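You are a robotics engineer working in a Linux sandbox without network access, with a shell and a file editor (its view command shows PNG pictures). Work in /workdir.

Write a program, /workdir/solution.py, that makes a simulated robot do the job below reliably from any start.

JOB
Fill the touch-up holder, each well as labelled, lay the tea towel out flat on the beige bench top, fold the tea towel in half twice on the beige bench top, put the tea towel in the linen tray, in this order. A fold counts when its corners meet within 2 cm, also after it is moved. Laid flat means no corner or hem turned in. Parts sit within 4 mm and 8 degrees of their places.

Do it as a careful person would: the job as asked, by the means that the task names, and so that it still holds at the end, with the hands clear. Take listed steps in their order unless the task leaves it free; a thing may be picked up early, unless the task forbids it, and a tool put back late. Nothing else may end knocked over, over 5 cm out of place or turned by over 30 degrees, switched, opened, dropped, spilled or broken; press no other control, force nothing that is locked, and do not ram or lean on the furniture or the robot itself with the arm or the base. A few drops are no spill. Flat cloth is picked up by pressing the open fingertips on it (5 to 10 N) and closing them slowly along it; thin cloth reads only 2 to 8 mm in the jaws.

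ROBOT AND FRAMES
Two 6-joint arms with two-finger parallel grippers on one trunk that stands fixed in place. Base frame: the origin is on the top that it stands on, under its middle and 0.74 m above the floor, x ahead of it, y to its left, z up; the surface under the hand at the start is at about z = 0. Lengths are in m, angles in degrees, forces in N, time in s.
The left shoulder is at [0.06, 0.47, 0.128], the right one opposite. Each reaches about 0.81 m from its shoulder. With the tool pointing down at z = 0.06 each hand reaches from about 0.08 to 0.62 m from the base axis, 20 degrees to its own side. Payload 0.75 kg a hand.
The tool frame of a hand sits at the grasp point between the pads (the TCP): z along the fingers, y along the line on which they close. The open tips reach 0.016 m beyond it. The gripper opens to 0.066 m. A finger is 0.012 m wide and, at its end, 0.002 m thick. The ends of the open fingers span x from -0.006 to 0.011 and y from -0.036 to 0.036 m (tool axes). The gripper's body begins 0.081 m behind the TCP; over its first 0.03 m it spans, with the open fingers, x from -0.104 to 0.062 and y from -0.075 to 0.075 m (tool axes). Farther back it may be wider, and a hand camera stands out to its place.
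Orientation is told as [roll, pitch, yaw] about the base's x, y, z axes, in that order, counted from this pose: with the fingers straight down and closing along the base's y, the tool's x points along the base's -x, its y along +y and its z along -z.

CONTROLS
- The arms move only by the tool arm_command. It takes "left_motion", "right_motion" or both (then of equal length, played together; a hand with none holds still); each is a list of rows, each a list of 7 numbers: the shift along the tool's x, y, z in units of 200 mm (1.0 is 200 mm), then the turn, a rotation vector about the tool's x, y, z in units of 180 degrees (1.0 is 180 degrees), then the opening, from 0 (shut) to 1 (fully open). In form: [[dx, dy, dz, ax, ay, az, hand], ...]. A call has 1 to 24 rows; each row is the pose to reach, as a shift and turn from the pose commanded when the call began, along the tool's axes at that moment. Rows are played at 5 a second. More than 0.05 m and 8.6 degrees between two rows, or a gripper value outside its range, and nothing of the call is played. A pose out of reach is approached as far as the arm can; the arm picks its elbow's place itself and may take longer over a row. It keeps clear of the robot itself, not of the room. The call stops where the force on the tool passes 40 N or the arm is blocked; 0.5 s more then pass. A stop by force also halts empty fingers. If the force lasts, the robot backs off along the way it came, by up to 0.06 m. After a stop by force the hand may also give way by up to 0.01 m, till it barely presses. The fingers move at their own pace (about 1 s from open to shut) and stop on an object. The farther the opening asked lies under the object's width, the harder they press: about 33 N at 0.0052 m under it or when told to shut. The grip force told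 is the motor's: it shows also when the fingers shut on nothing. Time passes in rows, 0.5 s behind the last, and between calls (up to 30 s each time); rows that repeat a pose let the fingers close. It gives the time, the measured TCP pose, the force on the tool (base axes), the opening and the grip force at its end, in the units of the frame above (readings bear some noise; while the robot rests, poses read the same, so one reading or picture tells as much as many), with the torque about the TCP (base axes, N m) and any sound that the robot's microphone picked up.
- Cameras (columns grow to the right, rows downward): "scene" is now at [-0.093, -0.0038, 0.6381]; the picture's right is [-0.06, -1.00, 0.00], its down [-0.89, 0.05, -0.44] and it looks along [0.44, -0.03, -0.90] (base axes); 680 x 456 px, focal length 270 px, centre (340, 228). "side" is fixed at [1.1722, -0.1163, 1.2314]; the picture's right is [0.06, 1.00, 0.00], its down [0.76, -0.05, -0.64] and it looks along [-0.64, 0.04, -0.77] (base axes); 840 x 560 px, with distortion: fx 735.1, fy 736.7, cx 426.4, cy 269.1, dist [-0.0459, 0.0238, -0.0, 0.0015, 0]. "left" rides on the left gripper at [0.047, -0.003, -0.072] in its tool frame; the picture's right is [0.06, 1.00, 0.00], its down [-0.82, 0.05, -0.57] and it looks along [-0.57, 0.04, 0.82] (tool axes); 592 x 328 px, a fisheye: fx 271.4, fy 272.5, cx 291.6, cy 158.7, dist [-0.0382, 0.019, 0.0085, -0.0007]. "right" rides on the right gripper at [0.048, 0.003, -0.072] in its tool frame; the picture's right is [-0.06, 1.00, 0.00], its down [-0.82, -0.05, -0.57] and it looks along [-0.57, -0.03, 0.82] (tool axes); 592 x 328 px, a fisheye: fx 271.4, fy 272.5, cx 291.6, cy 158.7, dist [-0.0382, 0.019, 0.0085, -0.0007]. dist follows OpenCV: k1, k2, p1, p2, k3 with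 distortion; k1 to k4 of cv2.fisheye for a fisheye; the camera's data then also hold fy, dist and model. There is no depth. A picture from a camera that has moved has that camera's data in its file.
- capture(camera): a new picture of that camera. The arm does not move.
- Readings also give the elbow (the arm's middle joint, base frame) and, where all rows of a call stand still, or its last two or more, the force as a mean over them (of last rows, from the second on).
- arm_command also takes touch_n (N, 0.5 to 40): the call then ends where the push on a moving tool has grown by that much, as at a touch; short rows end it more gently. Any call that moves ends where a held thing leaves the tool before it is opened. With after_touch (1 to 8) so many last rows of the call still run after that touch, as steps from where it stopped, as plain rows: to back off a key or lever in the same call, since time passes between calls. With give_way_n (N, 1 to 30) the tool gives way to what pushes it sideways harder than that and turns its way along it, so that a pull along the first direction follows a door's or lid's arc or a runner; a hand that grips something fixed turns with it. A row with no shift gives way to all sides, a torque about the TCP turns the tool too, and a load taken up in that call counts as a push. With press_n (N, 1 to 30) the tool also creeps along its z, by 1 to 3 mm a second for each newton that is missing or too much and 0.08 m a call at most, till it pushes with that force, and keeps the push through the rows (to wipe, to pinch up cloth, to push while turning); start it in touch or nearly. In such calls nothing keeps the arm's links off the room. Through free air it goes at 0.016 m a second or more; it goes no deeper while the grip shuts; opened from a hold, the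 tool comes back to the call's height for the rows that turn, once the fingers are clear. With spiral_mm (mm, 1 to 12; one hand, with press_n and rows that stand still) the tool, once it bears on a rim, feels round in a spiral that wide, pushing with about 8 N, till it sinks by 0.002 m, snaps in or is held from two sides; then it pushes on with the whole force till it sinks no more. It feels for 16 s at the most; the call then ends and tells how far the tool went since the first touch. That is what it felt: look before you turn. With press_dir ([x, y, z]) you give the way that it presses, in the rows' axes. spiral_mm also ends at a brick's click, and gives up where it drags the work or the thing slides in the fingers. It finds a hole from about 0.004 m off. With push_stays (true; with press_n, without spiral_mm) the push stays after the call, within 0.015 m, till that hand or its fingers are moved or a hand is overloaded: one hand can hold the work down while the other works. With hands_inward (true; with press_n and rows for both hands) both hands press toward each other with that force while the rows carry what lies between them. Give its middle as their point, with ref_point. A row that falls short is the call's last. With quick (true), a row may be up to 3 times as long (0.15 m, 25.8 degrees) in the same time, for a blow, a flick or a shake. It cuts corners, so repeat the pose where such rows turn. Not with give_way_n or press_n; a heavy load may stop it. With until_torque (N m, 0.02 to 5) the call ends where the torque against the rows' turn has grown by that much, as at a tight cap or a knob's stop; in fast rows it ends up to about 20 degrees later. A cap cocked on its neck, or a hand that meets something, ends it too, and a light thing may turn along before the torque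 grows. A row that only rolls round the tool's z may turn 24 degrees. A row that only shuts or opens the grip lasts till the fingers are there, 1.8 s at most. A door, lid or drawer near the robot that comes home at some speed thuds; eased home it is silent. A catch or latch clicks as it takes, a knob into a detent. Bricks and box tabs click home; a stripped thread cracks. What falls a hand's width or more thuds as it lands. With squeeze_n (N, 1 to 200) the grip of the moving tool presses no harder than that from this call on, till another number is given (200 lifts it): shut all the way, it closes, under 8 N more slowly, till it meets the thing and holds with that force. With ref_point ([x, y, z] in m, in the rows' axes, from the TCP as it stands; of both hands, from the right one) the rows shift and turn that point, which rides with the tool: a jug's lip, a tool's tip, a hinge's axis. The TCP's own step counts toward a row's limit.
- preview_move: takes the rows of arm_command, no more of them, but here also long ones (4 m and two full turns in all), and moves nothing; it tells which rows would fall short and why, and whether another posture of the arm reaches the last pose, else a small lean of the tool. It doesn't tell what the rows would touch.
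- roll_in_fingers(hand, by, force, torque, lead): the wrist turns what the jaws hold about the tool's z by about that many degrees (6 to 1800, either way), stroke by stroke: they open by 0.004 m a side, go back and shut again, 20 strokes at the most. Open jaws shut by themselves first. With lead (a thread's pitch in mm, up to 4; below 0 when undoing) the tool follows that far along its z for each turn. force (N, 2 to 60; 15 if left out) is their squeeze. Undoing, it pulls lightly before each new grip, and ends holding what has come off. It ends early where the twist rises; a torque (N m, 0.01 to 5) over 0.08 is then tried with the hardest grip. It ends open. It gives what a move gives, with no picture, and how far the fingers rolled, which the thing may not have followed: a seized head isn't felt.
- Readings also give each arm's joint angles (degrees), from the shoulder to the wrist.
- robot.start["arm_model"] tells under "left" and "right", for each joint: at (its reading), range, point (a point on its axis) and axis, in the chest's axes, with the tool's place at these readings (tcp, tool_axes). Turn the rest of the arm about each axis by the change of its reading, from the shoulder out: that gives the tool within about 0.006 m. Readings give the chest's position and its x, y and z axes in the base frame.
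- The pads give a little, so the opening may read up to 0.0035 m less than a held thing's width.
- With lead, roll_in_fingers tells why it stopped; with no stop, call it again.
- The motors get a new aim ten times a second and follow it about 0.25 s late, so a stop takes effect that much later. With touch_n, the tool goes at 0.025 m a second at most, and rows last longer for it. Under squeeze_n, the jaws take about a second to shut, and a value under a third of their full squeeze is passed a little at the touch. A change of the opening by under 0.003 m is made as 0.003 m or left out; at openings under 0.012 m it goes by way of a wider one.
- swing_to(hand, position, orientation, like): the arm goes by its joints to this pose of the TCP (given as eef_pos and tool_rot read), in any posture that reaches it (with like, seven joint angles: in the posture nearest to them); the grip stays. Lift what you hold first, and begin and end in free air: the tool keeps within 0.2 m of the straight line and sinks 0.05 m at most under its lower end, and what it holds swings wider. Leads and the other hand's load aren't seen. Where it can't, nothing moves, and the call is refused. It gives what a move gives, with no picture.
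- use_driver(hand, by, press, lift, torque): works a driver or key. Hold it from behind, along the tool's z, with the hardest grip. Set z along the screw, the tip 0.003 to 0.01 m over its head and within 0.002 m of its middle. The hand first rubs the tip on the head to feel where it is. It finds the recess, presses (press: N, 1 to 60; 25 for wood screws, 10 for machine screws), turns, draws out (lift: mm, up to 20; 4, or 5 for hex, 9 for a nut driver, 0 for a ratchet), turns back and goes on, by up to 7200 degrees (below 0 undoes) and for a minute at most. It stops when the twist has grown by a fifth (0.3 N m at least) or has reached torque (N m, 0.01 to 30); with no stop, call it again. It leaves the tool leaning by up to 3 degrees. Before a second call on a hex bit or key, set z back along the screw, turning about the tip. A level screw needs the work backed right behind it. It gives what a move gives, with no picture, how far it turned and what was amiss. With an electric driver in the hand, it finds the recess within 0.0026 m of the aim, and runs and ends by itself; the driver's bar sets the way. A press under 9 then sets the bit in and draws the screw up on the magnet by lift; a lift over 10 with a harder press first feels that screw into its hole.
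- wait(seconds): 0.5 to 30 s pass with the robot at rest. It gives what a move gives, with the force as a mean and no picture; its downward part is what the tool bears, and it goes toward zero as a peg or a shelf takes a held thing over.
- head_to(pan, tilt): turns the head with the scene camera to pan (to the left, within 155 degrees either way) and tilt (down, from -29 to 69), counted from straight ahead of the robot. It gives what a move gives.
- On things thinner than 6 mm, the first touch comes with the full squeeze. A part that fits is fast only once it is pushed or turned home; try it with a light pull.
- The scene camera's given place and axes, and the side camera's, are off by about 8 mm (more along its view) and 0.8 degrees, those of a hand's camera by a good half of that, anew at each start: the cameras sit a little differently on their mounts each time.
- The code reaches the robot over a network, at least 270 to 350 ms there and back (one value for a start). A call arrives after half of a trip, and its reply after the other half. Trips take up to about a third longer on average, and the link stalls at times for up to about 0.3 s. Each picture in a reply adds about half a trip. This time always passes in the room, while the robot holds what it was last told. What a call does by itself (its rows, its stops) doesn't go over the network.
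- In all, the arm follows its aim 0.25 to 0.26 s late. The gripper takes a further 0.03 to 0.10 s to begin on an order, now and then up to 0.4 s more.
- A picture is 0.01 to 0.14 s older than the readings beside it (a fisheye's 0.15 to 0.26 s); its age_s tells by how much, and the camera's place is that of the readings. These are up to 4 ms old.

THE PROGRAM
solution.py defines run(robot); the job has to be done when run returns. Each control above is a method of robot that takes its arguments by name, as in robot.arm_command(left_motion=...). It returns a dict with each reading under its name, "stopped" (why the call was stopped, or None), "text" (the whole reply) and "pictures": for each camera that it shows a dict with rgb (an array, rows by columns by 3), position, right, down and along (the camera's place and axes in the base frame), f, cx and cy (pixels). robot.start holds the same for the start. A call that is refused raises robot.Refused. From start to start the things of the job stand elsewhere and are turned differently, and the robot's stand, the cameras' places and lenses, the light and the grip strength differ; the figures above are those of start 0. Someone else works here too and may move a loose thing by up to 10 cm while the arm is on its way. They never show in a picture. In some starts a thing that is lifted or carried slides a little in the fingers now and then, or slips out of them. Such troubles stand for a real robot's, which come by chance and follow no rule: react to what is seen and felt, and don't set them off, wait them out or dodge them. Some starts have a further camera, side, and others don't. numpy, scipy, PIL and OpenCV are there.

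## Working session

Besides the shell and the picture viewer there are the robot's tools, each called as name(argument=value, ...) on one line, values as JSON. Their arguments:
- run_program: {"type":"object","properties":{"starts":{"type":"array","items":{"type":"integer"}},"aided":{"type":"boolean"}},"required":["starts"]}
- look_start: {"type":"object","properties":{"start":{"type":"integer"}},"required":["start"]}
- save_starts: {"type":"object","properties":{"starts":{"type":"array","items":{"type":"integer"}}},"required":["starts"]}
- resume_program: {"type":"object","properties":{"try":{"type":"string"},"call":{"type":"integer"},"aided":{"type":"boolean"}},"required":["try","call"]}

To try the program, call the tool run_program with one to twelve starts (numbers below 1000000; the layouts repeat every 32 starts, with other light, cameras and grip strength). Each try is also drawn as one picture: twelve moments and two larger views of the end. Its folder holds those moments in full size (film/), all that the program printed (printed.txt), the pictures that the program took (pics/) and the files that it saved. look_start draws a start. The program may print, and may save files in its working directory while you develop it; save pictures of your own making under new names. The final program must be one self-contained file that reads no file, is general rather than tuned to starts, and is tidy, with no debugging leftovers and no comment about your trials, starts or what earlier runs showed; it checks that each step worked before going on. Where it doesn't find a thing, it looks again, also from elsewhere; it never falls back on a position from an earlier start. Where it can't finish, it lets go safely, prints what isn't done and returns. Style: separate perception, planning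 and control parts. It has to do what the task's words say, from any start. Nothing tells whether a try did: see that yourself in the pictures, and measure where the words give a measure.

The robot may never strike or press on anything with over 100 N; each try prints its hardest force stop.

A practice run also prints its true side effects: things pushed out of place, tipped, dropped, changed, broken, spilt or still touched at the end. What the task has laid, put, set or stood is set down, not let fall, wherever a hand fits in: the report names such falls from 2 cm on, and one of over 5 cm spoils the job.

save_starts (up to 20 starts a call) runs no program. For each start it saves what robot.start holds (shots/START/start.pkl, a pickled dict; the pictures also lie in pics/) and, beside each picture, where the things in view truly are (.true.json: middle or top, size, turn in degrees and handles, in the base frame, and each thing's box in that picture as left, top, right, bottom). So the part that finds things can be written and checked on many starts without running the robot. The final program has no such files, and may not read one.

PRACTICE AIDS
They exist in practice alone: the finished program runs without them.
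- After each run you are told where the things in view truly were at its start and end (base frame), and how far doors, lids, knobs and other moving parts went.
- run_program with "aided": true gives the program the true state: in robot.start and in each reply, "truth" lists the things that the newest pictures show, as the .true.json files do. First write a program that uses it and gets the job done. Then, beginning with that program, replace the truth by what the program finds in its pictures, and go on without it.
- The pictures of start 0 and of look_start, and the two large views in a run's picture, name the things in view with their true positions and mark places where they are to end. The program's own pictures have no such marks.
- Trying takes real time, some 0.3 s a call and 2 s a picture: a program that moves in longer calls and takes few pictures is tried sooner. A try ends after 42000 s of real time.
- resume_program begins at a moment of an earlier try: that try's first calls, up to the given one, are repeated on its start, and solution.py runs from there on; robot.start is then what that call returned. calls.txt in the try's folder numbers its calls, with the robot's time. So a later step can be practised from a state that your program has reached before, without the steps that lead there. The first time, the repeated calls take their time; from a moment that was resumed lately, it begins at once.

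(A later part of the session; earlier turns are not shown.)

```bash
cd /workdir && cat src/31_plan_towel.py
```

```text
# ======================================================================================
# Planning: where the hands go with the towel
# ======================================================================================

Hand = namedtuple("Hand", "kinematics pose")
LEAST_ROOM = 0.008
HOVER = 0.035
OVERHANG = 0.04


class Room(Obstacles):
    """The filled holder, the tray and the robot's stand; lane is the y of the free way between holder and tray."""

    def __init__(self, arms, holder, tray, far_edge):
        super().__init__(arms, holder, {kind: seat_in(holder, kind) for kind in KINDS})
        self.tray, self.far_edge = tray, far_edge
        self.holder_edge = holder_parts(holder)[0][:, 1].min()
        self.lane = (self.holder_edge + tray_parts(tray)[0][:, 1].max()) / 2 - 0.005

    def clearance(self, points):
        local = (points - self.tray.p) @ self.tray.R
        from_rim = np.abs((np.abs(local[:, :2]) - TRAY_HALF).max(axis=1)) - 0.002
        from_tray = np.hypot(np.maximum(from_rim, 0), np.maximum(local[:, 2] - TRAY_HEIGHT, 0))
        return min(super().clearance(points), from_tray.min())

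    def in_tray(self, points, inset=0.0):
        local = (at(points, 0.0) - self.tray.p) @ self.tray.R
        return (np.abs(local[..., :2]) < TRAY_HALF - inset).all(axis=-1)

    def for_hand(self, kinematics, pose, gap):
        """The clearance of a hand from the obstacles, of its body from the bench and of its arm from the post."""
        return min(self.clearance(placed(pose, hand_skin(round(gap, 3)))),
                   placed(pose, np.vstack(hand_parts()))[:, 2].min(),
                   length(link_points(kinematics, pose)[:, :2]).min() - POST_RADIUS - 0.04)

    def for_route(self, kinematics, route, gap=0.0, margin=0.05):
        """The least clearance along a route; below zero where the arm cannot follow it."""
        if any(kinematics.margin(pose) < margin for pose in route):
            return -1.0
        if np.abs(np.diff([kinematics.inverse(pose)[5] for pose in route])).max(initial=0.0) > np.pi:
            return -1.0
        return min(self.for_hand(kinematics, pose, gap) for pose in route)


def link_points(kinematics, pose):
    elbow, wrist, _ = kinematics.links(kinematics.inverse(pose))
    return np.vstack([np.linspace(kinematics.shoulder, elbow, 6), np.linspace(elbow, wrist, 7)])


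@functools.lru_cache(maxsize=1)
def hand_tree():
    return cKDTree(hand_skin(0.04))


def apart(a, b):
    """How far two hands and their arms are from each other, up to a few centimetres."""
    def from_hand(points, hand, reach):
        return min(hand_tree().query((points - hand.pose.p) @ hand.pose.R, distance_upper_bound=reach)[0].min(), reach)

    links_a, links_b = link_points(*a), link_points(*b)
    return min(from_hand(placed(a.pose, hand_skin(0.04)[::3]), b, 0.06),
               from_hand(links_a, b, 0.11) - 0.05, from_hand(links_b, a, 0.11) - 0.05,
               length(links_a[:, None] - links_b).min() - 0.10)


def reaching(kinematics, tip, R):
    """The pose with the fingertips at a point, leaning outward from orientation R as little as the reach allows."""
    axis = at(-left_of(direction(kinematics.azimuth(tip))), 0.0)
    poses = [tool_at(tip, R)]
    for lean in np.arange(0.03, 1.9, 0.03):
        if kinematics.margin(poses[-1]) > 0.13:
            return poses[-1]
        poses.append(tool_at(tip, turn(axis * lean) @ R))
    return max(poses, key=kinematics.margin)


def in_steps(poses, step=0.04):
    """The way from the first pose through the others, in short steps."""
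    steps = []
    for a, b in zip(poses, poses[1:]):
        count = int(max(length(b.p - a.p) / step, length(turn_between(a.R, b.R)) / 0.25)) + 1
        steps += [blend(a, b, t) for t in np.arange(1, count + 1) / count]
    return steps


def plan_transfer(room, hand, goal, gap, other):
    """A route for an empty hand over the cloth and the obstacles, clear of the other hand."""
    kinematics, start = hand

    def lifted(pose, height):
        return reaching(kinematics, at(tip_of(pose), max(height, tip_of(pose)[2])), pose.R)

    def over(height, detour):
        top, end = lifted(start, height), lifted(moved(goal, at(unit(goal.p - other.pose.p) * detour, 0.0)), height)
        first, last = kinematics.inverse(top), kinematics.inverse(end)
        return [kinematics.forward(joints) for joints in np.linspace(first, last, 9)] + [blend(end, goal, 0.5), goal]

    def clearance(route):
        return min(0.035, *(room.for_hand(kinematics, pose, gap) for pose in route[1:-2]),
                   *(apart(Hand(kinematics, pose), other) + 0.01 for pose in route[1:]))

    if length((goal.p - start.p)[:2]) < 0.06 and length(turn_between(start.R, goal.R)) < 0.5:
        return [raised(start, max(start.p[2], min(goal.p[2], start.p[2] + 0.03))), goal]
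    best = None
    for height, detour in itertools.product((0.11, 0.15, 0.20), (0.0, 0.04, 0.08)):
        route = over(height, detour)
        free = clearance(route)
        if best is None or free > best[0] + 0.003:
            best = (free, route)
        if free >= 0.035:
            break
    if best[0] < 0.02: log('   tight transfer %.3f' % best[0])  # dev
    return best[1]


def pinch_poses(kinematics, room, spot, across, gap, slack=0):
    """Poses with both fingertips at the height of a spot, closing along a direction give or take some degrees.

    They come with their costs, the cheapest first.
    """
    azimuth = kinematics.azimuth(spot)
    options = []
    for skew, flip, lean in itertools.product(range(-slack, slack + 1, 15), (-90, 90), range(-35, 36, 5)):
        yaw = heading(across) + np.radians(skew + flip)
        cost = np.radians(1.5 * abs(skew) + abs(lean)) + 0.05 * abs(wrap(yaw - azimuth))
        options.append((cost, tool_at(spot, pointing_down(yaw, np.radians(lean)))))
    for cost, pose in sorted(options, key=lambda option: option[0]):
        if room.for_route(kinematics, [pose, moved(pose, 0.06 * UP)], gap, margin=0.11) > LEAST_ROOM:
            yield cost, pose


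def plan_pinch(kinematics, room, spot, across, gap, slack=0, other=None):
    """The best pose for a pinch, or None."""
    poses = (pose for _, pose in pinch_poses(kinematics, room, spot, across, gap, slack))
    return next((pose for pose in poses if other is None or apart(Hand(kinematics, pose), other) > 0.015), None)


def plan_look(kinematics, room, point, yaw, distance):
    """A pose from which the hand camera sees a point from above, at about this yaw or half a turn from it; or None."""
    azimuth = kinematics.azimuth(point)
    yaws = sorted((yaw, yaw + np.pi), key=lambda each: abs(wrap(each - azimuth)) - 0.9 * (each == yaw))
    poses = (looking_at(point, pointing_down(each, lean, azimuth), distance)
             for each in yaws for lean in np.arange(0.0, 1.1, 0.04))
    return next((pose for pose in poses if room.for_route(kinematics, [pose], FULL_GAP, margin=0.08) > 0.02), None)


def holding_route(hand, tips, turned=0.0):
    """Upright poses that take the fingertips through some points while the hand's yaw changes by an angle."""
    kinematics, start = hand
    corners = np.vstack([tip_of(start), tips])
    points = np.vstack([np.linspace(a, b, 4)[1:] for a, b in zip(corners, corners[1:])])
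    first, last = kinematics.azimuth(corners[0]), kinematics.azimuth(corners[-1])
    roll = wrap(yaw_of(start.R) - first)
    rolls = np.linspace(roll, np.clip(roll + turned - wrap(last - first), -2.6, 2.6), len(points) + 1)[1:]
    return [reaching(kinematics, point, pointing_down(kinematics.azimuth(point) + roll))
            for point, roll in zip(points, rolls)]


def plan_hoist(hand):
    """A route that raises the fingertips so high that the other hand fits under the hanging towel."""
    kinematics, start = hand
    low, top = tip_of(start), np.array([0.225, -0.11 * kinematics.mirror, 0.68])
    first, last = kinematics.azimuth(low), kinematics.azimuth(top)
    tips = [low + 0.06 * UP, (low + top) / 2 + 0.04 * UP, top]
    return holding_route(hand, tips, wrap(last - first) - wrap(yaw_of(start.R) - first))


def level_pose(kinematics, point, before=0.0, aside=0.0, dip=0.0):
    """A pose with the fingers about level and the camera under them, at a point or some way before it."""
    R = pointing_down(np.radians(105) * kinematics.mirror, np.pi / 2 - dip)
    return Pose(point + aside * kinematics.mirror * R[:, 1] - at(before * unit(R[:2, 2]), 0.0), R)


def plan_level_look(kinematics, room, point, aside):
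    """A pose for a view toward a point from its own height, or from as much higher as the obstacles ask for."""
    poses = [level_pose(kinematics, point + rise * UP, 0.15, aside, dip=0.14) for rise in np.arange(0, 0.07, 0.005)]
    return next((pose for pose in poses if room.clearance(placed(pose, hand_skin(FULL_GAP))) > 0.035), poses[-1])


def plan_spread(room, hands, span):
    """Routes that bring two holding hands side by side, a span apart and leaning toward each other."""
    routes = []
    for (kinematics, start), side in zip(hands, (1, -1)):
        tip = np.array([0.33, room.lane + side * span / 2, 0.37])
        goal = reaching(kinematics, tip, pointing_down(-side * np.pi / 2, np.interp(span, (0.2, 0.4), (0.8, 0.3))))
        joints = np.linspace(kinematics.inverse(start), kinematics.inverse(goal), 13)[1:]
        tips = np.linspace(tip_of(start), tip, 13)[1:]
        routes.append([tool_at(point, kinematics.forward(q).R) for point, q in zip(tips, joints)])
    return routes


def pair_routes(hands, middles, shares=None):
    """Routes for the left and the right hand on which their middle goes through some points.

    By the given share of the way at each point, the line between them is turned to run along y.
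    """
    line = tip_of(hands[0].pose) - tip_of(hands[1].pose)
    turned = 0.0 if shares is None else wrap(np.pi / 2 - heading(line))
    shares = np.zeros(len(middles)) if shares is None else np.array(shares)
    halves = at(direction(heading(line) + turned * shares) * length(line[:2]) / 2, 0.0)
    return [holding_route(hand, np.array(middles) + side * halves, turned) for hand, side in zip(hands, (1, -1))]


def plan_hem_lift(room, hands, far):
    """Routes that raise a held hem till the towel hangs free: a far hem close to the robot, a near one far from it."""
    middle = (tip_of(hands[0].pose) + tip_of(hands[1].pose))[:2] / 2
    shares, heights = np.array([0.15, 0.4, 0.8, 1.0]), np.array([0.08, 0.17, 0.28, 0.335])
    options = [pair_routes(hands, at(middle + shares[:, None] * ([x, room.lane] - middle), heights), [0.1, 0.4, 0.9, 1])
               for x in ((0.125, 0.145, 0.17) if far else (0.4,))]
    return next((routes for routes in options if pair_clearance(room, hands, routes) > 0.02), options[-1])


def pair_clearance(room, hands, routes):
    return min(room.for_route(hand.kinematics, route[-2:]) for hand, route in zip(hands, routes))


def plan_lay_away(room, hands):
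    """Poses for two hands that lay the hanging towel out away from the robot.

    They sink slowly at first, so that its lower corners slide on the bench and are not turned under.
    """
    first = np.mean([tip_of(hand.pose)[0] for hand in hands])
    course = [(first, 0.262), (0.26, 0.2), (0.36, 0.145), (0.43, 0.09), (0.48, 0.052), (0.5, 0.038)]
    return [route[2::3] for route in pair_routes(hands, [(x, room.lane, z) for x, z in course])]


def plan_overhang(room, hands):
    """Routes that take the hanging towel out beyond the bench's far edge."""
    return pair_routes(hands, [(room.far_edge + OVERHANG, room.lane, 0.335)])


def plan_draw(room, hands, end):
    """Poses for two hands that let the towel down beyond the far edge and draw it back over that edge.

    The edge combs it flat. They stop short of the right arm's foot.
    """
    options = []
    for shift in np.arange(5)[:, None] * [0.015, 0.01]:
        last = end + shift
        middles = [(room.far_edge + OVERHANG, room.lane, 0.2), (room.far_edge + OVERHANG, room.lane, 0.1),
                   (room.far_edge - 0.06, room.lane, 0.075), (0.38, room.lane, 0.07), at(last + [0.06, 0], 0.055),
                   at(last, 0.038)]
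        routes = [route[2::3] for route in pair_routes(hands, middles)]
        options.append((min(pair_clearance(room, hands, routes), 0.014) - 0.02 * shift[0], routes))
    return max(options, key=lambda option: option[0])[1]


RELEASE_GAP = 0.05
Release = namedtuple("Release", "leant shifts")


def plan_release(room, hand, outward):
    """How a hand leans to point a held corner outward, opens away from its lower finger, and strokes on outward."""
    kinematics, start = hand
    leans = (42, 34, 26, 18)
    leans = DEV.get('leans', leans)  # dev
    for lean, stroke in itertools.product(leans, (0.025, 0.0)):
        R = pointing_down(yaw_of(start.R), np.radians(lean), heading(outward))
        leant = tool_at(tip_of(start), reaching(kinematics, tip_of(start) + at(0.03 * outward, 0.015), R).R)
        opened = np.sign(leant.R[:2, 1] @ outward) * leant.R[:, 1] * RELEASE_GAP / 2
        shifts = [opened, opened + at(stroke * outward, 0.0)]
        route = [start, leant] + [moved(leant, shift) for shift in shifts]
        if room.for_route(kinematics, route, RELEASE_GAP) > LEAST_ROOM:
            log('  release lean', lean, stroke)  # dev
            return Release(leant, shifts)
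    log('  release upright')  # dev
    return Release(start, [0.01 * UP] * 2)


Fold = namedtuple("Fold", "hang insets gap off_line tolerance lead least_gaps tilts")
FIRST_FOLD = Fold(hang=0.127, insets=(0.016, 0.016), gap=0.050, off_line=0.0045, tolerance=0.0025, lead=0.0,
                  least_gaps=(0.001, 0.001), tilts=(45,))
SECOND_FOLD = Fold(hang=0.197, insets=(0.018, 0.012), gap=0.048, off_line=0.001, tolerance=0.002, lead=0.012,
                   least_gaps=(0.001, 0.001), tilts=(22, 16, 10))
FoldPlan = namedtuple("FoldPlan", "ends pinches base lift overhang lay")


def edge_frame(xy, z, way, tilt=0.0):
    """The frame of a held edge that travels along a way, with the hands leaning ahead of it."""
    return Pose(at(xy, z), about_z(heading(way)) @ about_y(tilt))


def fold_frames(room, fold, end, far_tilt, last_tilt):
    """Frames for a fold's edge: where the cloth hangs free, out beyond the bench's far edge, down, and back."""
    beyond, high = room.far_edge + OVERHANG - 0.01, fold.hang + 0.045
    course = [(0.46, high, 22), (beyond, high, far_tilt), (beyond, 0.08, far_tilt - 14), (beyond - 0.11, 0.072, 22)]
    course += [(0.35, 0.07, 15)] * (fold is FIRST_FOLD)
    course += [(end[0] + before, z, last_tilt) for before, z in ((0.06, 0.055), (0.015, 0.024), (0.0, 0.014))]
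    return [edge_frame((x, end[1]), z, (-1.0, 0.0), np.radians(tilt)) for x, z, tilt in course]


def fold_ends(room, fold):
    """Places where a fold's edge may be laid down: in the lane if it is long, or else between the two arms."""
    if fold is FIRST_FOLD:
        nearest = 0.21 + 0.5 * max(-0.07 - room.lane, 0.0)
        return box((nearest, nearest + 0.025), (room.lane, room.lane + 0.015))
    return box((room.far_edge - fold.hang - 0.04,), min(-0.015, room.holder_edge - 0.17) + np.array([0, 0.012, -0.015]))


def plan_fold(arms, room, fold, ends):
    """How both hands pinch a fold's line near its ends (left, right), lift it and lay it down; None if they cannot."""
    line, middle = unit(ends[0] - ends[1]), ends.mean(axis=0)
    base = edge_frame(middle, 0.001, left_of(line))
    spots = at(ends + np.array(fold.insets)[:, None] * [-line, line], 0.001)
    options = [list(pinch_poses(kinematics, room, spot, left_of(line), fold.gap))
               for kinematics, spot in zip(arms, spots)]
    for end, last_tilt, far_tilt in itertools.product(fold_ends(room, fold), fold.tilts, (54, 60, 48, 66, 42)):
        hanging, *lay = fold_frames(room, fold, end, far_tilt, last_tilt)
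        free = Pose(np.array([middle[0], (middle[1] + end[1]) / 2, fold.hang + 0.075]), blend(base, hanging, 0.3).R)
        lift = [raised(base, 0.03), free, hanging]
        frames = [base] + in_steps([base] + lift + lay, 0.08)
        routes = []
        for kinematics, poses in zip(arms, options):
            own = ((cost, [compose(frame, relative(base, pose)) for frame in frames]) for cost, pose in poses)
            routes.append([(cost, route) for cost, route in own if room.for_route(kinematics, route) > LEAST_ROOM])
        for (_, left), (_, right) in sorted(itertools.product(*routes), key=lambda pair: pair[0][0] + pair[1][0]):
            if all(apart(Hand(arms[0], a), Hand(arms[1], b)) > 0.02 for a, b in zip(left, right)):
                log('   fold plan', far_tilt, last_tilt, end, [np.degrees([np.arccos(min(-g.R[2, 2], 1)), yaw_of(g.R)]).round() for g in (left[0], right[0])], 'room', [round(room.for_route(k, r[3:-3]), 3) for k, r in zip(arms, (left, right))], [round(room.for_route(k, r), 3) for k, r in zip(arms, (left, right))], 'margin', [round(min(map(k.margin, r)), 2) for k, r in zip(arms, (left, right))])  # dev
                return FoldPlan(ends, (left[0], right[0]), base, in_steps(lift), in_steps([hanging, lay[0]]),
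                                in_steps(lay, 0.06))
    return None


def place_for_second_fold(room):
    """Where the once-folded towel lies best: along x, and far enough from the holder for the left hand to lean."""
    return flat_pose((0.31, min(-0.02, room.holder_edge - 0.21)), np.pi)


def plan_slide(kinematics, now, goal, contact, stretch=0.0):
    """Poses for shut fingers that rest on a point of a flat piece and take it along from one pose to another."""
    frames = [now] + in_steps([now, goal], 0.05)
    points = [placed(frame, at(contact * scale, 0.003))
              for scale, frame in zip(np.linspace(1, 1 + stretch, len(frames)), frames)]
    turned = np.linspace(0, turn_between(now.R, goal.R)[2], len(frames))
    first, last = kinematics.azimuth(points[0]), kinematics.azimuth(points[-1])
    yaw = first + wrap(last - first - turned[-1]) / 2
    return [reaching(kinematics, point, pointing_down(yaw + angle)) for point, angle in zip(points, turned)]


SCOOP_GAP = 0.04
SCOOP_TILT = np.radians(45)
Scoop = namedtuple("Scoop", "before under shut")


def plan_scoop(kinematics, room, nose, outward):
    """How the lower finger slides on the bench under a fold's edge and the upper one shuts on it; or None."""
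    yaw = min((heading(outward) + side * np.pi / 2 for side in (-1, 1)),
              key=lambda yaw: abs(wrap(yaw - kinematics.azimuth(nose))))
    R = pointing_down(yaw, SCOOP_TILT, heading(-outward))
    to_lower_tip = -np.sign(R[2, 1]) * R[:, 1] * SCOOP_GAP / 2
    before, under = (tool_at(at(nose + ahead * outward, 0.0) - to_lower_tip, R) for ahead in (0.02, -0.022))
    fits = room.for_route(kinematics, [moved(before, 0.06 * UP), before, under], SCOOP_GAP, margin=0.1) > 0.012
    return Scoop(before, under, moved(under, to_lower_tip)) if fits else None


def plan_carry(hand, tray, outward):
    """Routes that lift a scooped packet, take it beyond the tray's far rim, and lay it in over that rim."""
    kinematics, start = hand
    nose, hang, way = tip_of(start)[:2], SECOND_FOLD.hang, -tray.R[:2, 0]
    hold = relative(edge_frame(nose, tip_of(start)[2], outward, SCOOP_TILT), start)
    rim = tray.p[:2] - TRAY_HALF[0] * way

    def pose(xy, z, way):
        poses = [compose(edge_frame(xy, z, way, tilt), hold) for tilt in np.radians(np.arange(22, 61, 4))]
        return next((pose for pose in poses if kinematics.margin(moved(pose, 0.02 * UP)) > 0.1), poses[-1])

    high = hang + 0.075
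    lift = [moved(start, 0.025 * UP)] + [pose(nose - back * outward, z, outward)
                                         for back, z in ((0.03, 0.12), (0.09, hang), (0.11, high))]
    course = [(-0.045, hang + 0.012), (0.02, hang + 0.012), (0.055, hang - 0.003), (0.085, hang - 0.038),
              (0.107, hang - 0.072), (0.14, hang - 0.095), (0.2, 0.056), (TRAY_HALF[0] + 0.088, 0.022)]
    return lift, pose(rim - 0.045 * way, high, way), [pose(rim + inside * way, z, way) for inside, z in course]
```

```bash
cd /workdir && sed -n 258,300p src/52_towel.py; echo ------; cat exp/x3.py; echo -----; cat exp/cap.py; cat build.py
```

```text
            hands.rise([arm], 0.03)
            log('  TAKE', arm.side, pinch, 'gap', arm.gap, 'lean %.0f' % np.degrees(np.arccos(-pose.R[2, 2])))  # dev
            if arm.gap > EMPTY_GAP:
                return
        raise Trouble("the towel's corner could not be pinched")

    # Opening up

    def open_up(self, arm):
        """Passes the towel that a hand holds to and fro by its lowest corner, and lays it down by a diagonal."""
        hands = self.hands
        self.lays, self.took_far = 0, False
        hands.park(self.rig.other(arm))
        for diagonal in (0.43, 0.385, 0.375, 0.36, 0.34):
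            span = self.take_lowest(arm)
            hands.carry_pair(plan_spread(hands.room, hands.both(), span - 0.015), speed=0.2, rest=2)
            side_shot(self.rig, 'spread')  # dev
            if span > diagonal or self.rig.other(arm).gap < SHUT_GAP:
                self.draw_onto_bench(np.array([0.19, hands.room.lane + 0.02]))
                return hands.let_go(self.rig.arms)
            self.drop_end(arm)
            arm = self.rig.other(arm)
        raise Trouble("no two opposite corners of the towel were found")

    def first_tip(self, cloth):
        """A hand and a tip that sticks out of the heap toward the robot; another one each time."""
        middle = cloth.points.mean(axis=0)
        options = []
        for tip in sorted(cloth.tips(), key=lambda tip: 0.3 * tip.p[0] - length(tip.p - middle)):
            arms = sorted(self.rig.arms, key=lambda arm: length(tip.p - arm.kinematics.shoulder[:2]))
            options += itertools.islice(((arm, tip) for arm in arms
                                         if self.pinch_pose(arm, tip, self.EAR_PINCHES[0], False)), 1)
        if not options:
            raise Trouble("no corner of the towel is within reach")
        self.openings += 1
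        return options[(self.openings - 1) % len(options) % 3]

    def take_lowest(self, holder):
        """Lets the towel hang from one hand and takes its lowest corner with the other; returns the length between."""
        hands, taker = self.hands, self.rig.other(holder)
        hands.carry({holder: plan_hoist(hands.hand(holder))}, speed=0.2)
        for _ in range(4):
            dangle = self.watch.dangle(taker, holder.tip)
------
import traceback
DEV.update(cap=1150)
class Done(BaseException): pass
def cam(rig,arm,name): show(name+'_'+arm.side, rig.capture(arm.side).rgb)
def trial(job,slab,P,n):
    self=job.folding; rig=self.rig; L,R=arms=rig.arms; hands=self.hands
    fold=SECOND_FOLD._replace(insets=(P['inset']/1000,P['rinset']/1000),gap=P['gap']/1000)
    plan=self.plan(fold,slab.place(0,1),slab.place(0,-1))
    if plan is None: return log('NOPLAN',P)
    inwards=unit(plan.ends[::-1]-plan.ends)
    for arm, pose in zip(arms, plan.pinches): hands.go_to(arm, moved(pose, HOVER * UP), fold.gap)
    def press(i):
        place = self.watch.line_at(arms[i], plan.ends[i], inwards[i])
        self.press_astride(arms[i], moved(plan.pinches[i], at(place - plan.ends[i], 0.0)), inwards[i], 0.0, (0.0025,0.004)[i])
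        return (arms[i].tip[:2]-place)@inwards[i]
    lead=P['lead']
    if lead=='pre':
        press(1); c=fold.gap-np.array([0.004,0.008,0.011,0.011]); lead=10
        rig.play({R:[R.command]*4},{R:c},press_n=7,press_dir=R.down,push_stays=True); ins=press(0)
    else: ins=press(0); press(1)
    if P['force']!=7: rig.grip(arms[:1],fold.gap,rows=4,press_n=P['force'],press_dir=L.down,push_stays=True)
    c0=corners()
    hands.shut(arms if lead>=0 else arms[::-1],P['force'],abs(lead)/1000); f=L.force[2]; cam(rig,L,'p0'); rig.capture('scene'); c=corners()
    d=lambda c:np.array([length(c[0]-c[3]),length(c[1]-c[2])])
    log('TRIAL',n,P,'| %.1f %.1f'%(L.gap*1000,R.gap*1000),'| ins %.0f f %.0f yaw %.0f'%(ins*1000,f,np.degrees(yaw_of(L.pose.R))),'short',((d(c0)-d(c))*1000).round(),'dist',(length(c-L.tip)*1000).round(),'z',(c[:,2]*1000).round())
    rig.grip(arms, min(fold.gap,0.048), rows=10, press_n=FOLD_PRESS); hands.rise(arms,0.05)
def fold_again(job,rough):
    if abs(rough.along[0])<0.97: return job.folding.turn_strip(rough)
    rng=np.random.default_rng(int(DEV['t']*1000)); n=0
    def levels(v):
        while True: yield from [v[i] for i in rng.permutation(len(v))]
    F=dict(gap=levels([33,41,60]),lead=levels([-10,8,40,'pre']),inset=levels([6,12,27]),force=levels([3.5,12]),rinset=levels([10,22]))
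    while DEV['t']<1620:
        try:
            cloth=job.watch.from_above(job.rig.left,rough,0.28,0.005); slab=rough=cloth.slab().facing(FORWARD)
            show('strip', draw_cloth(cloth, slab=slab, marks=corners())); tell('strip'); log('  size', (slab.size * 1000).round(), 'shortfall %.0f' % (slab.shortfall * 1000))
            if slab.size[1]>0.2: break
            if slab.size[0]>0.42 and slab.size[1]<0.165 or DEV.get('again'):
                DEV['again']=False; trial(job,slab,{k:next(v) for k,v in F.items()},n); n+=1
            else: DEV['again']=True
            job.folding.turn_strip(slab._replace(size=np.minimum(slab.size,[0.42,1])))
        except Trouble as t:
            log('TROUBLE',t); job.let_go(); job.rig.call('wait',seconds=10)
    raise Done
TowelJob.fold_again=fold_again
_run=run
def run(robot):
    try: _run(robot)
    except Done: pass
    except Exception: log('CRASH',traceback.format_exc())
-----
DEV.update(cap=1050)
_run=run
def run(robot):
    try: _run(robot)
    except Exception:
        import traceback; log('CRASH',traceback.format_exc()); raise
import sys,glob,re
mode=sys.argv[1] if len(sys.argv)>1 else 'dev'
txt=''.join(open(f).read() for f in sorted(glob.glob('/workdir/src/*.py')))
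if mode=='release':
    txt=''.join(l for l in txt.splitlines(True) if not l.rstrip().endswith('# dev'))
    open('/workdir/solution.py','w').write(txt)
else:
    open('/workdir/dev/sol.py','w').write(txt)
    if mode!='lib':
        if len(sys.argv)>2: txt+='\n\n'+open(sys.argv[2]).read()
        open('/workdir/solution.py','w').write(txt)
compile(txt,'solution.py','exec')
print('built',mode,len(txt.splitlines()),'lines')
```

View /workdir/tmp/a.png

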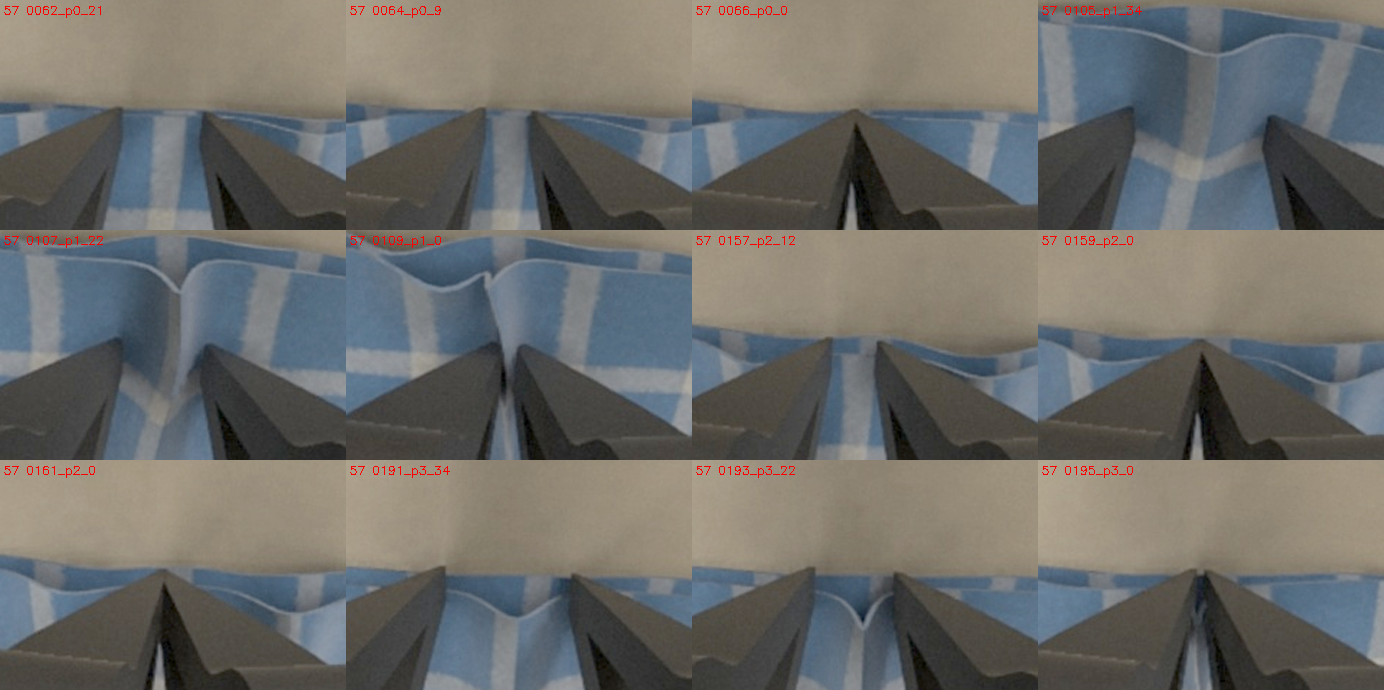

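```bash
cd /workdir && cat exp/x5lib.py; echo ----; cat exp/x5.py; echo ----; cat exp/var.py; echo ----; cat dev/zoom.py; cat src/40_control.py
```

```text
import glob,traceback
def cam(rig,arm,name): show(name+'_'+arm.side, rig.capture(arm.side).rgb)
def trial(job,slab,P,n):
    self=job.folding; rig=self.rig; L,R=arms=rig.arms; hands=self.hands
    ends=np.array([slab.place(0,1),slab.place(0,-1)]); inwards=unit(ends[::-1]-ends); gap=P['gap']/1000
    poses=[p for _,p in pinch_poses(L.kinematics,hands.room,at(ends[0]+P['inset']/1000*inwards[0],0.001),left_of(inwards[0]),gap)]
    pose=next((p for p in poses if p.R[1,0]>0),poses[0])
    Rr=plan_scoop(R.kinematics,hands.room,ends[1],inwards[0]).before.R
    def scoop_at(nose):
        low=-np.sign(Rr[2,1])*Rr[:,1]*SCOOP_GAP/2
        b,u=(tool_at(at(nose-a*inwards[1],0.0)-low,Rr) for a in (0.016,-0.020)); return Scoop(b,u,moved(u,low))
    hands.go_to(L, moved(pose, HOVER * UP), gap)
    place = self.watch.line_at(L, ends[0], inwards[0])
    def press(): self.press_astride(L, moved(pose, at(place - ends[0], 0.0)), inwards[0], P.get('off',0)/1000, 0.003)
    if P.get('pin',True): press()
    if P['lift']:
        hands.go_to(R, moved(scoop_at(ends[1]).before, HOVER * UP), SCOOP_GAP)
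        sc=scoop_at(self.watch.line_at(R, ends[1], inwards[1]))
        hands.scoop(R,sc); held=R.pose
        rig.move(R,moved(held,(P['lift']/1000+0.012)*UP),speed=0.05,rest=1)
    if not P.get('pin',True): cam(rig,L,'pl%d'%n); press()
    c0=corners(); ins=(L.tip[:2]-place)@inwards[0]
    for g in (gap-0.012,gap-0.024):
        course=np.array([g+0.008,g+0.004,g])
        rig.play({L:[L.command]*len(course)},{L:course},press_n=P.get('force',7),press_dir=L.down)
        cam(rig,L,'p%d_%d'%(n,g*1000))
    hands.shut([L],P.get('force',7)); cam(rig,L,'p%d_0'%n); c=corners()
    d=lambda c:np.array([length(c[0]-c[3]),length(c[1]-c[2])])
    log('TRIAL',n,P,'| %.1f %.1f'%(L.gap*1000,R.gap*1000),'| ins %.0f f %.0f'%(ins*1000,L.force[2]),'short',((d(c0)-d(c))*1000).round(),'dist',(length(c-L.tip)*1000).round(),'z',(c[:,2]*1000).round())
    rig.grip([L], 0.03, rows=3); hands.rise([L],0.07)
    if P['lift']:
        rig.move(R,moved(held,0.008*UP),speed=0.05); rig.move(R,moved(sc.under,0.012*UP),speed=0.03,gap=SCOOP_GAP); rig.move(R,moved(sc.before,0.03*UP),moved(sc.before,0.06*UP),speed=0.08)
def trials(job,rough,plist,until):
    n=0
    for P in plist:
      try:
        for k in range(3):
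            if DEV['t']>until: return
            job.folding.turn_strip(rough)
            cloth=job.watch.from_above(job.rig.left,rough,0.28,0.005); slab=rough=cloth.slab().facing(FORWARD)
            show('strip', draw_cloth(cloth, slab=slab, marks=corners())); tell('strip'); log('  size', (slab.size * 1000).round(), 'shortfall %.0f' % (slab.shortfall * 1000))
            if slab.size[1]>0.2: return
            if slab.size[0]>0.425: break
        rough=slab._replace(size=slab.size-[0.04,0]); trial(job,slab,P,n); n+=1
      except Trouble as t:
        log('TROUBLE',t); job.let_go()
----
exec(open('/workdir/exp/r1.py').read())
exec(open('/workdir/exp/x5lib.py').read())
def run(robot):
    try:
        rig,job=resume(robot,glob.glob('/workdir/runs/089_start57/*cal.pkl')[0],1)
        trials(job,job.watch.survey().slab(),eval(open('/workdir/exp/var.py').read()),1e9)
    except Exception: log('CRASH',traceback.format_exc())
----
[dict(gap=33,inset=10,lift=30),dict(gap=46,inset=31,lift=40),dict(gap=24,inset=10,lift=30),dict(gap=46,inset=4,lift=0)]
----
import sys,glob,cv2,numpy as np
sys.path.insert(0,'/workdir/dev')
from util import montage
ims=[]
for f in sorted(glob.glob('/workdir/runs/%s*/v*_left.jpg'%sys.argv[1])):
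    if not any(k in f.split('/')[-1] for k in ('_p','_up','_open','_re')): continue
    im=cv2.imread(f)[30:190,180:420]; im=(255*(im/255.)**0.6).astype(np.uint8); im=cv2.resize(im,None,fx=1.44,fy=1.44,interpolation=cv2.INTER_CUBIC)
    cv2.putText(im,f.split('start')[-1][:2]+' '+f.split('/')[-1][1:-9],(3,14),0,0.4,(0,0,255),1); ims.append(im)
print(len(ims)); montage(ims[:20],4,bgr=True)


# ======================================================================================
# Control: moving the arms and taking pictures
# ======================================================================================

ROW_TIME = 0.2
MAX_ROWS = 24
MAX_STEP = 0.045
MAX_TURN = np.radians(8.0)


class Trouble(Exception):
    """A step could not be done."""


class Arm:
    """One arm's latest readings and the pose that it was last told to take."""

    def __init__(self, side, reply):
        self.side = side
        self.kinematics = Kinematics(side)
        self.note(reply)
        self.command, self.command_known = self.read, False
        self.told_gap = min(self.gap, FULL_GAP)
        self.mount = None

    def note(self, reply):
        def reading(name):
            return np.array(reply[self.side + "_" + name], float)

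        R = Rotation.from_euler("xyz", reading("tool_rot"), degrees=True).as_matrix() @ FINGERS_DOWN
        self.read = Pose(reading("eef_pos"), R)
        self.angles = reading("joint angles")
        self.joints = self.kinematics.from_readings(self.angles)
        self.gap = float(reading("finger_gap"))
        self.force, self.torque = reading("contact_force"), reading("ft_torque")

    @property
    def pose(self):
        """Where the tool truly is."""
        return self.kinematics.true_pose(self.read, self.joints)

    @property
    def aim(self):
        """Where the tool would truly be if it followed its command exactly."""
        return self.kinematics.true_pose(self.command, self.kinematics.inverse(self.command))

    @property
    def tip(self):
        return tip_of(self.pose)

    @property
    def down(self):
        """The way down in the axes of the next call's rows."""
        return (-UP @ self.command.R).tolist()

    def parts(self):
        return arm_parts(self.kinematics, self.joints + self.kinematics.joint_errors, self.gap)

    def rows(self, poses, gaps):
        steps = [relative(self.command, pose) for pose in poses]
        return [[*(step.p / 0.2).tolist(), *(Rotation.from_matrix(step.R).as_rotvec() / np.pi).tolist(),
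                 float(np.clip(gap / FULL_GAP, 0, 1))] for step, gap in zip(steps, gaps)]


def timed(routes, speed):
    """Poses, one a row, along routes of equally many corners that are to be travelled together."""
    def rows_needed(a, b):
        return max(length(b.p - a.p) / min(speed * ROW_TIME, MAX_STEP), length(turn_between(a.R, b.R)) / MAX_TURN)

    needs = np.max([[rows_needed(a, b) for a, b in zip(route, route[1:])] for route in routes], axis=0)
    reached = np.append(0.0, np.cumsum(needs + 1e-6))
    count = int(np.ceil(reached[-1]))
    places = np.interp(np.arange(1, count + 1) / count * reached[-1], reached, np.arange(len(reached)))
    legs = np.minimum(places.astype(int), len(needs) - 1)
    return [[blend(route[leg], route[leg + 1], place - leg) for leg, place in zip(legs, places)] for route in routes]


def shortfall_in(reply):
    """The most by which a row of a call was out of reach; nil if none was."""
    notes = [str(value) for key, value in reply.items() if "out of reach" in key]
    return max([1e-4 * len(notes), *map(float, re.findall(r"short by ([\d.]+) m", " ".join(notes)))])


class Rig:
    """The robot's controls, in true poses."""

    def __init__(self, robot):
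        self.robot = robot
        self.left, self.right = self.arms = [Arm(side, robot.start) for side in ("left", "right")]
        self.head_mount = Pose(np.zeros(3), np.eye(3))
        self.bench_colours = defaultdict(list)
        DEV['robot'] = robot; DEV['rig'] = self  # dev

    def call(self, control, **arguments):
        DEV['calls'] += 1  # dev
        try:
            reply = getattr(self.robot, control)(**arguments)
        except self.robot.Refused as refusal:
            log('   REFUSED', control, refusal)  # dev
            raise Trouble(f"the robot refused a call: {refusal}") from None
        if "left_eef_pos" in reply:
            for arm in self.arms:
                arm.note(reply)
        DEV['t'] = reply.get('t', DEV['t']); DEV['reply'] = reply  # dev
        if reply.get('truth'): DEV.setdefault('truth', {}).update({t['name']: t for t in reply['truth']})  # dev
        if reply['stopped']: log('   stopped:', reply['stopped'])  # dev
        return reply

    def play(self, tracks, gaps, **options):
        """Plays each arm's poses (as read) with its openings; returns why it stopped early, if it did."""
        tracks = {arm: [arm.kinematics.within_reach(pose) for pose in poses] for arm, poses in tracks.items()}
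        count = len(next(iter(tracks.values())))
        size = int(np.ceil(count / np.ceil(count / MAX_ROWS)))
        for first in range(0, count, size):
            part = slice(first, first + size)
            motions = {arm.side + "_motion": arm.rows(poses[part], gaps[arm][part]) for arm, poses in tracks.items()}
            reply = self.call("arm_command", **motions, **options)
            short = shortfall_in(reply)
            stopped = reply["stopped"] or ("out of reach" if short > 0.012 else None)
            if short: log('   SHORT', [v for k, v in reply.items() if 'out of reach' in k])  # dev
            for arm, poses in tracks.items():
                arm.command, arm.told_gap = poses[part][-1], gaps[arm][part][-1]
                arm.command_known &= not short
                if stopped or "press_n" in options:
                    arm.command, arm.command_known = arm.read, False
            if stopped:
                return stopped
        return None

    def travel(self, routes, speed=0.22, gap=None, rest=0, **options):
        """Takes each arm through its true poses; rest rows at the end stand still."""
        tracks = timed([[arm.command] + [arm.kinematics.read_pose(pose) for pose in route]
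                        for arm, route in routes.items()], speed)
        tracks = {arm: track + track[-1:] * rest for arm, track in zip(routes, tracks)}
        gaps = {arm: [arm.told_gap if gap is None else gap] * len(track) for arm, track in tracks.items()}
        return self.play(tracks, gaps, **options)

    def move(self, arm, *route, **options):
        return self.travel({arm: route}, **options)

    def shift(self, arm, offset, **options):
        """Moves the command by an offset in base axes."""
        aim = arm.aim
        return self.move(arm, Pose(aim.p + offset, aim.R), **options)

    def home_in(self, arm, goal, **options):
        """Moves so that the tool itself comes to the goal, if it trails its command as it does now."""
        aim, pose = arm.aim, arm.pose
        return self.move(arm, Pose(goal.p + aim.p - pose.p, aim.R @ pose.R.T @ goal.R), **options)

    def grip(self, arms, gap, rows=1, **options):
        """Takes the fingers to a gap, evenly over some rows."""
        gaps = {arm: np.linspace(min(arm.gap, FULL_GAP), gap, rows + 1)[1:] for arm in arms}
        return self.play({arm: [arm.command] * rows for arm in arms}, gaps, **options)

    def swing(self, arm, pose):
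        """Goes to a nearby pose by the joints and with the elbow up, which also makes the command known again."""
        read = arm.kinematics.within_reach(arm.kinematics.read_pose(pose))
        like = arm.angles if arm.joints[2] > 0.3 else arm.kinematics.to_readings(arm.kinematics.inverse(read))
        orientation = Rotation.from_matrix(read.R @ FINGERS_DOWN).as_euler("xyz", degrees=True)
        stopped = self.call("swing_to", hand=arm.side, position=read.p.tolist(), orientation=orientation.tolist(),
                            like=like.tolist())["stopped"]
        arm.command, arm.command_known = (arm.read, False) if stopped else (read, True)
        return stopped

    def regain_command(self, arm):
        if not arm.command_known:
            with contextlib.suppress(Trouble):
                self.swing(arm, arm.aim)

    def capture(self, camera):
        return View(self.call("capture", camera=camera)["pictures"][camera])

    def _balanced(self, view, camera, bare_bench):
        """Sets a view's colours by the bench in it if that lies bare, or else by the camera's earlier pictures."""
        earlier = self.bench_colours[camera]
        bench = bench_colour_in(view) if bare_bench or not earlier else None
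        if bench is None:
            bench = np.median(earlier or [BENCH_COLOUR], axis=0)
        else:
            earlier.append(bench)
        balance(view, bench)
        DEV['view'] = view  # dev
        return view

    def glance(self, arm, bare_bench):
        """A picture from an arm's hand camera, with its own fingers marked as in the way."""
        view = self.capture(arm.side)
        view.pose = compose(arm.pose, arm.mount or relative(arm.read, view.given))
        block(view, [placed(arm.pose, part) for part in finger_parts(arm.gap)], margin=4)
        return self._balanced(view, arm.side, bare_bench)

    def look(self, arm, bare_bench=True):
        """The same with the other arm marked too."""
        view = self.glance(arm, bare_bench)
        block(view, self.other(arm).parts())
        return view

    def overview(self, bare_bench=True):
        """A picture from the head camera, with the arms marked as in the way."""
        view = self.capture("scene")
        view.pose = compose(view.given, self.head_mount)
        block(view, self.left.parts() + self.right.parts())
        return self._balanced(view, "scene", bare_bench)

    def other(self, arm):
        return self.right if arm is self.left else self.left
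```

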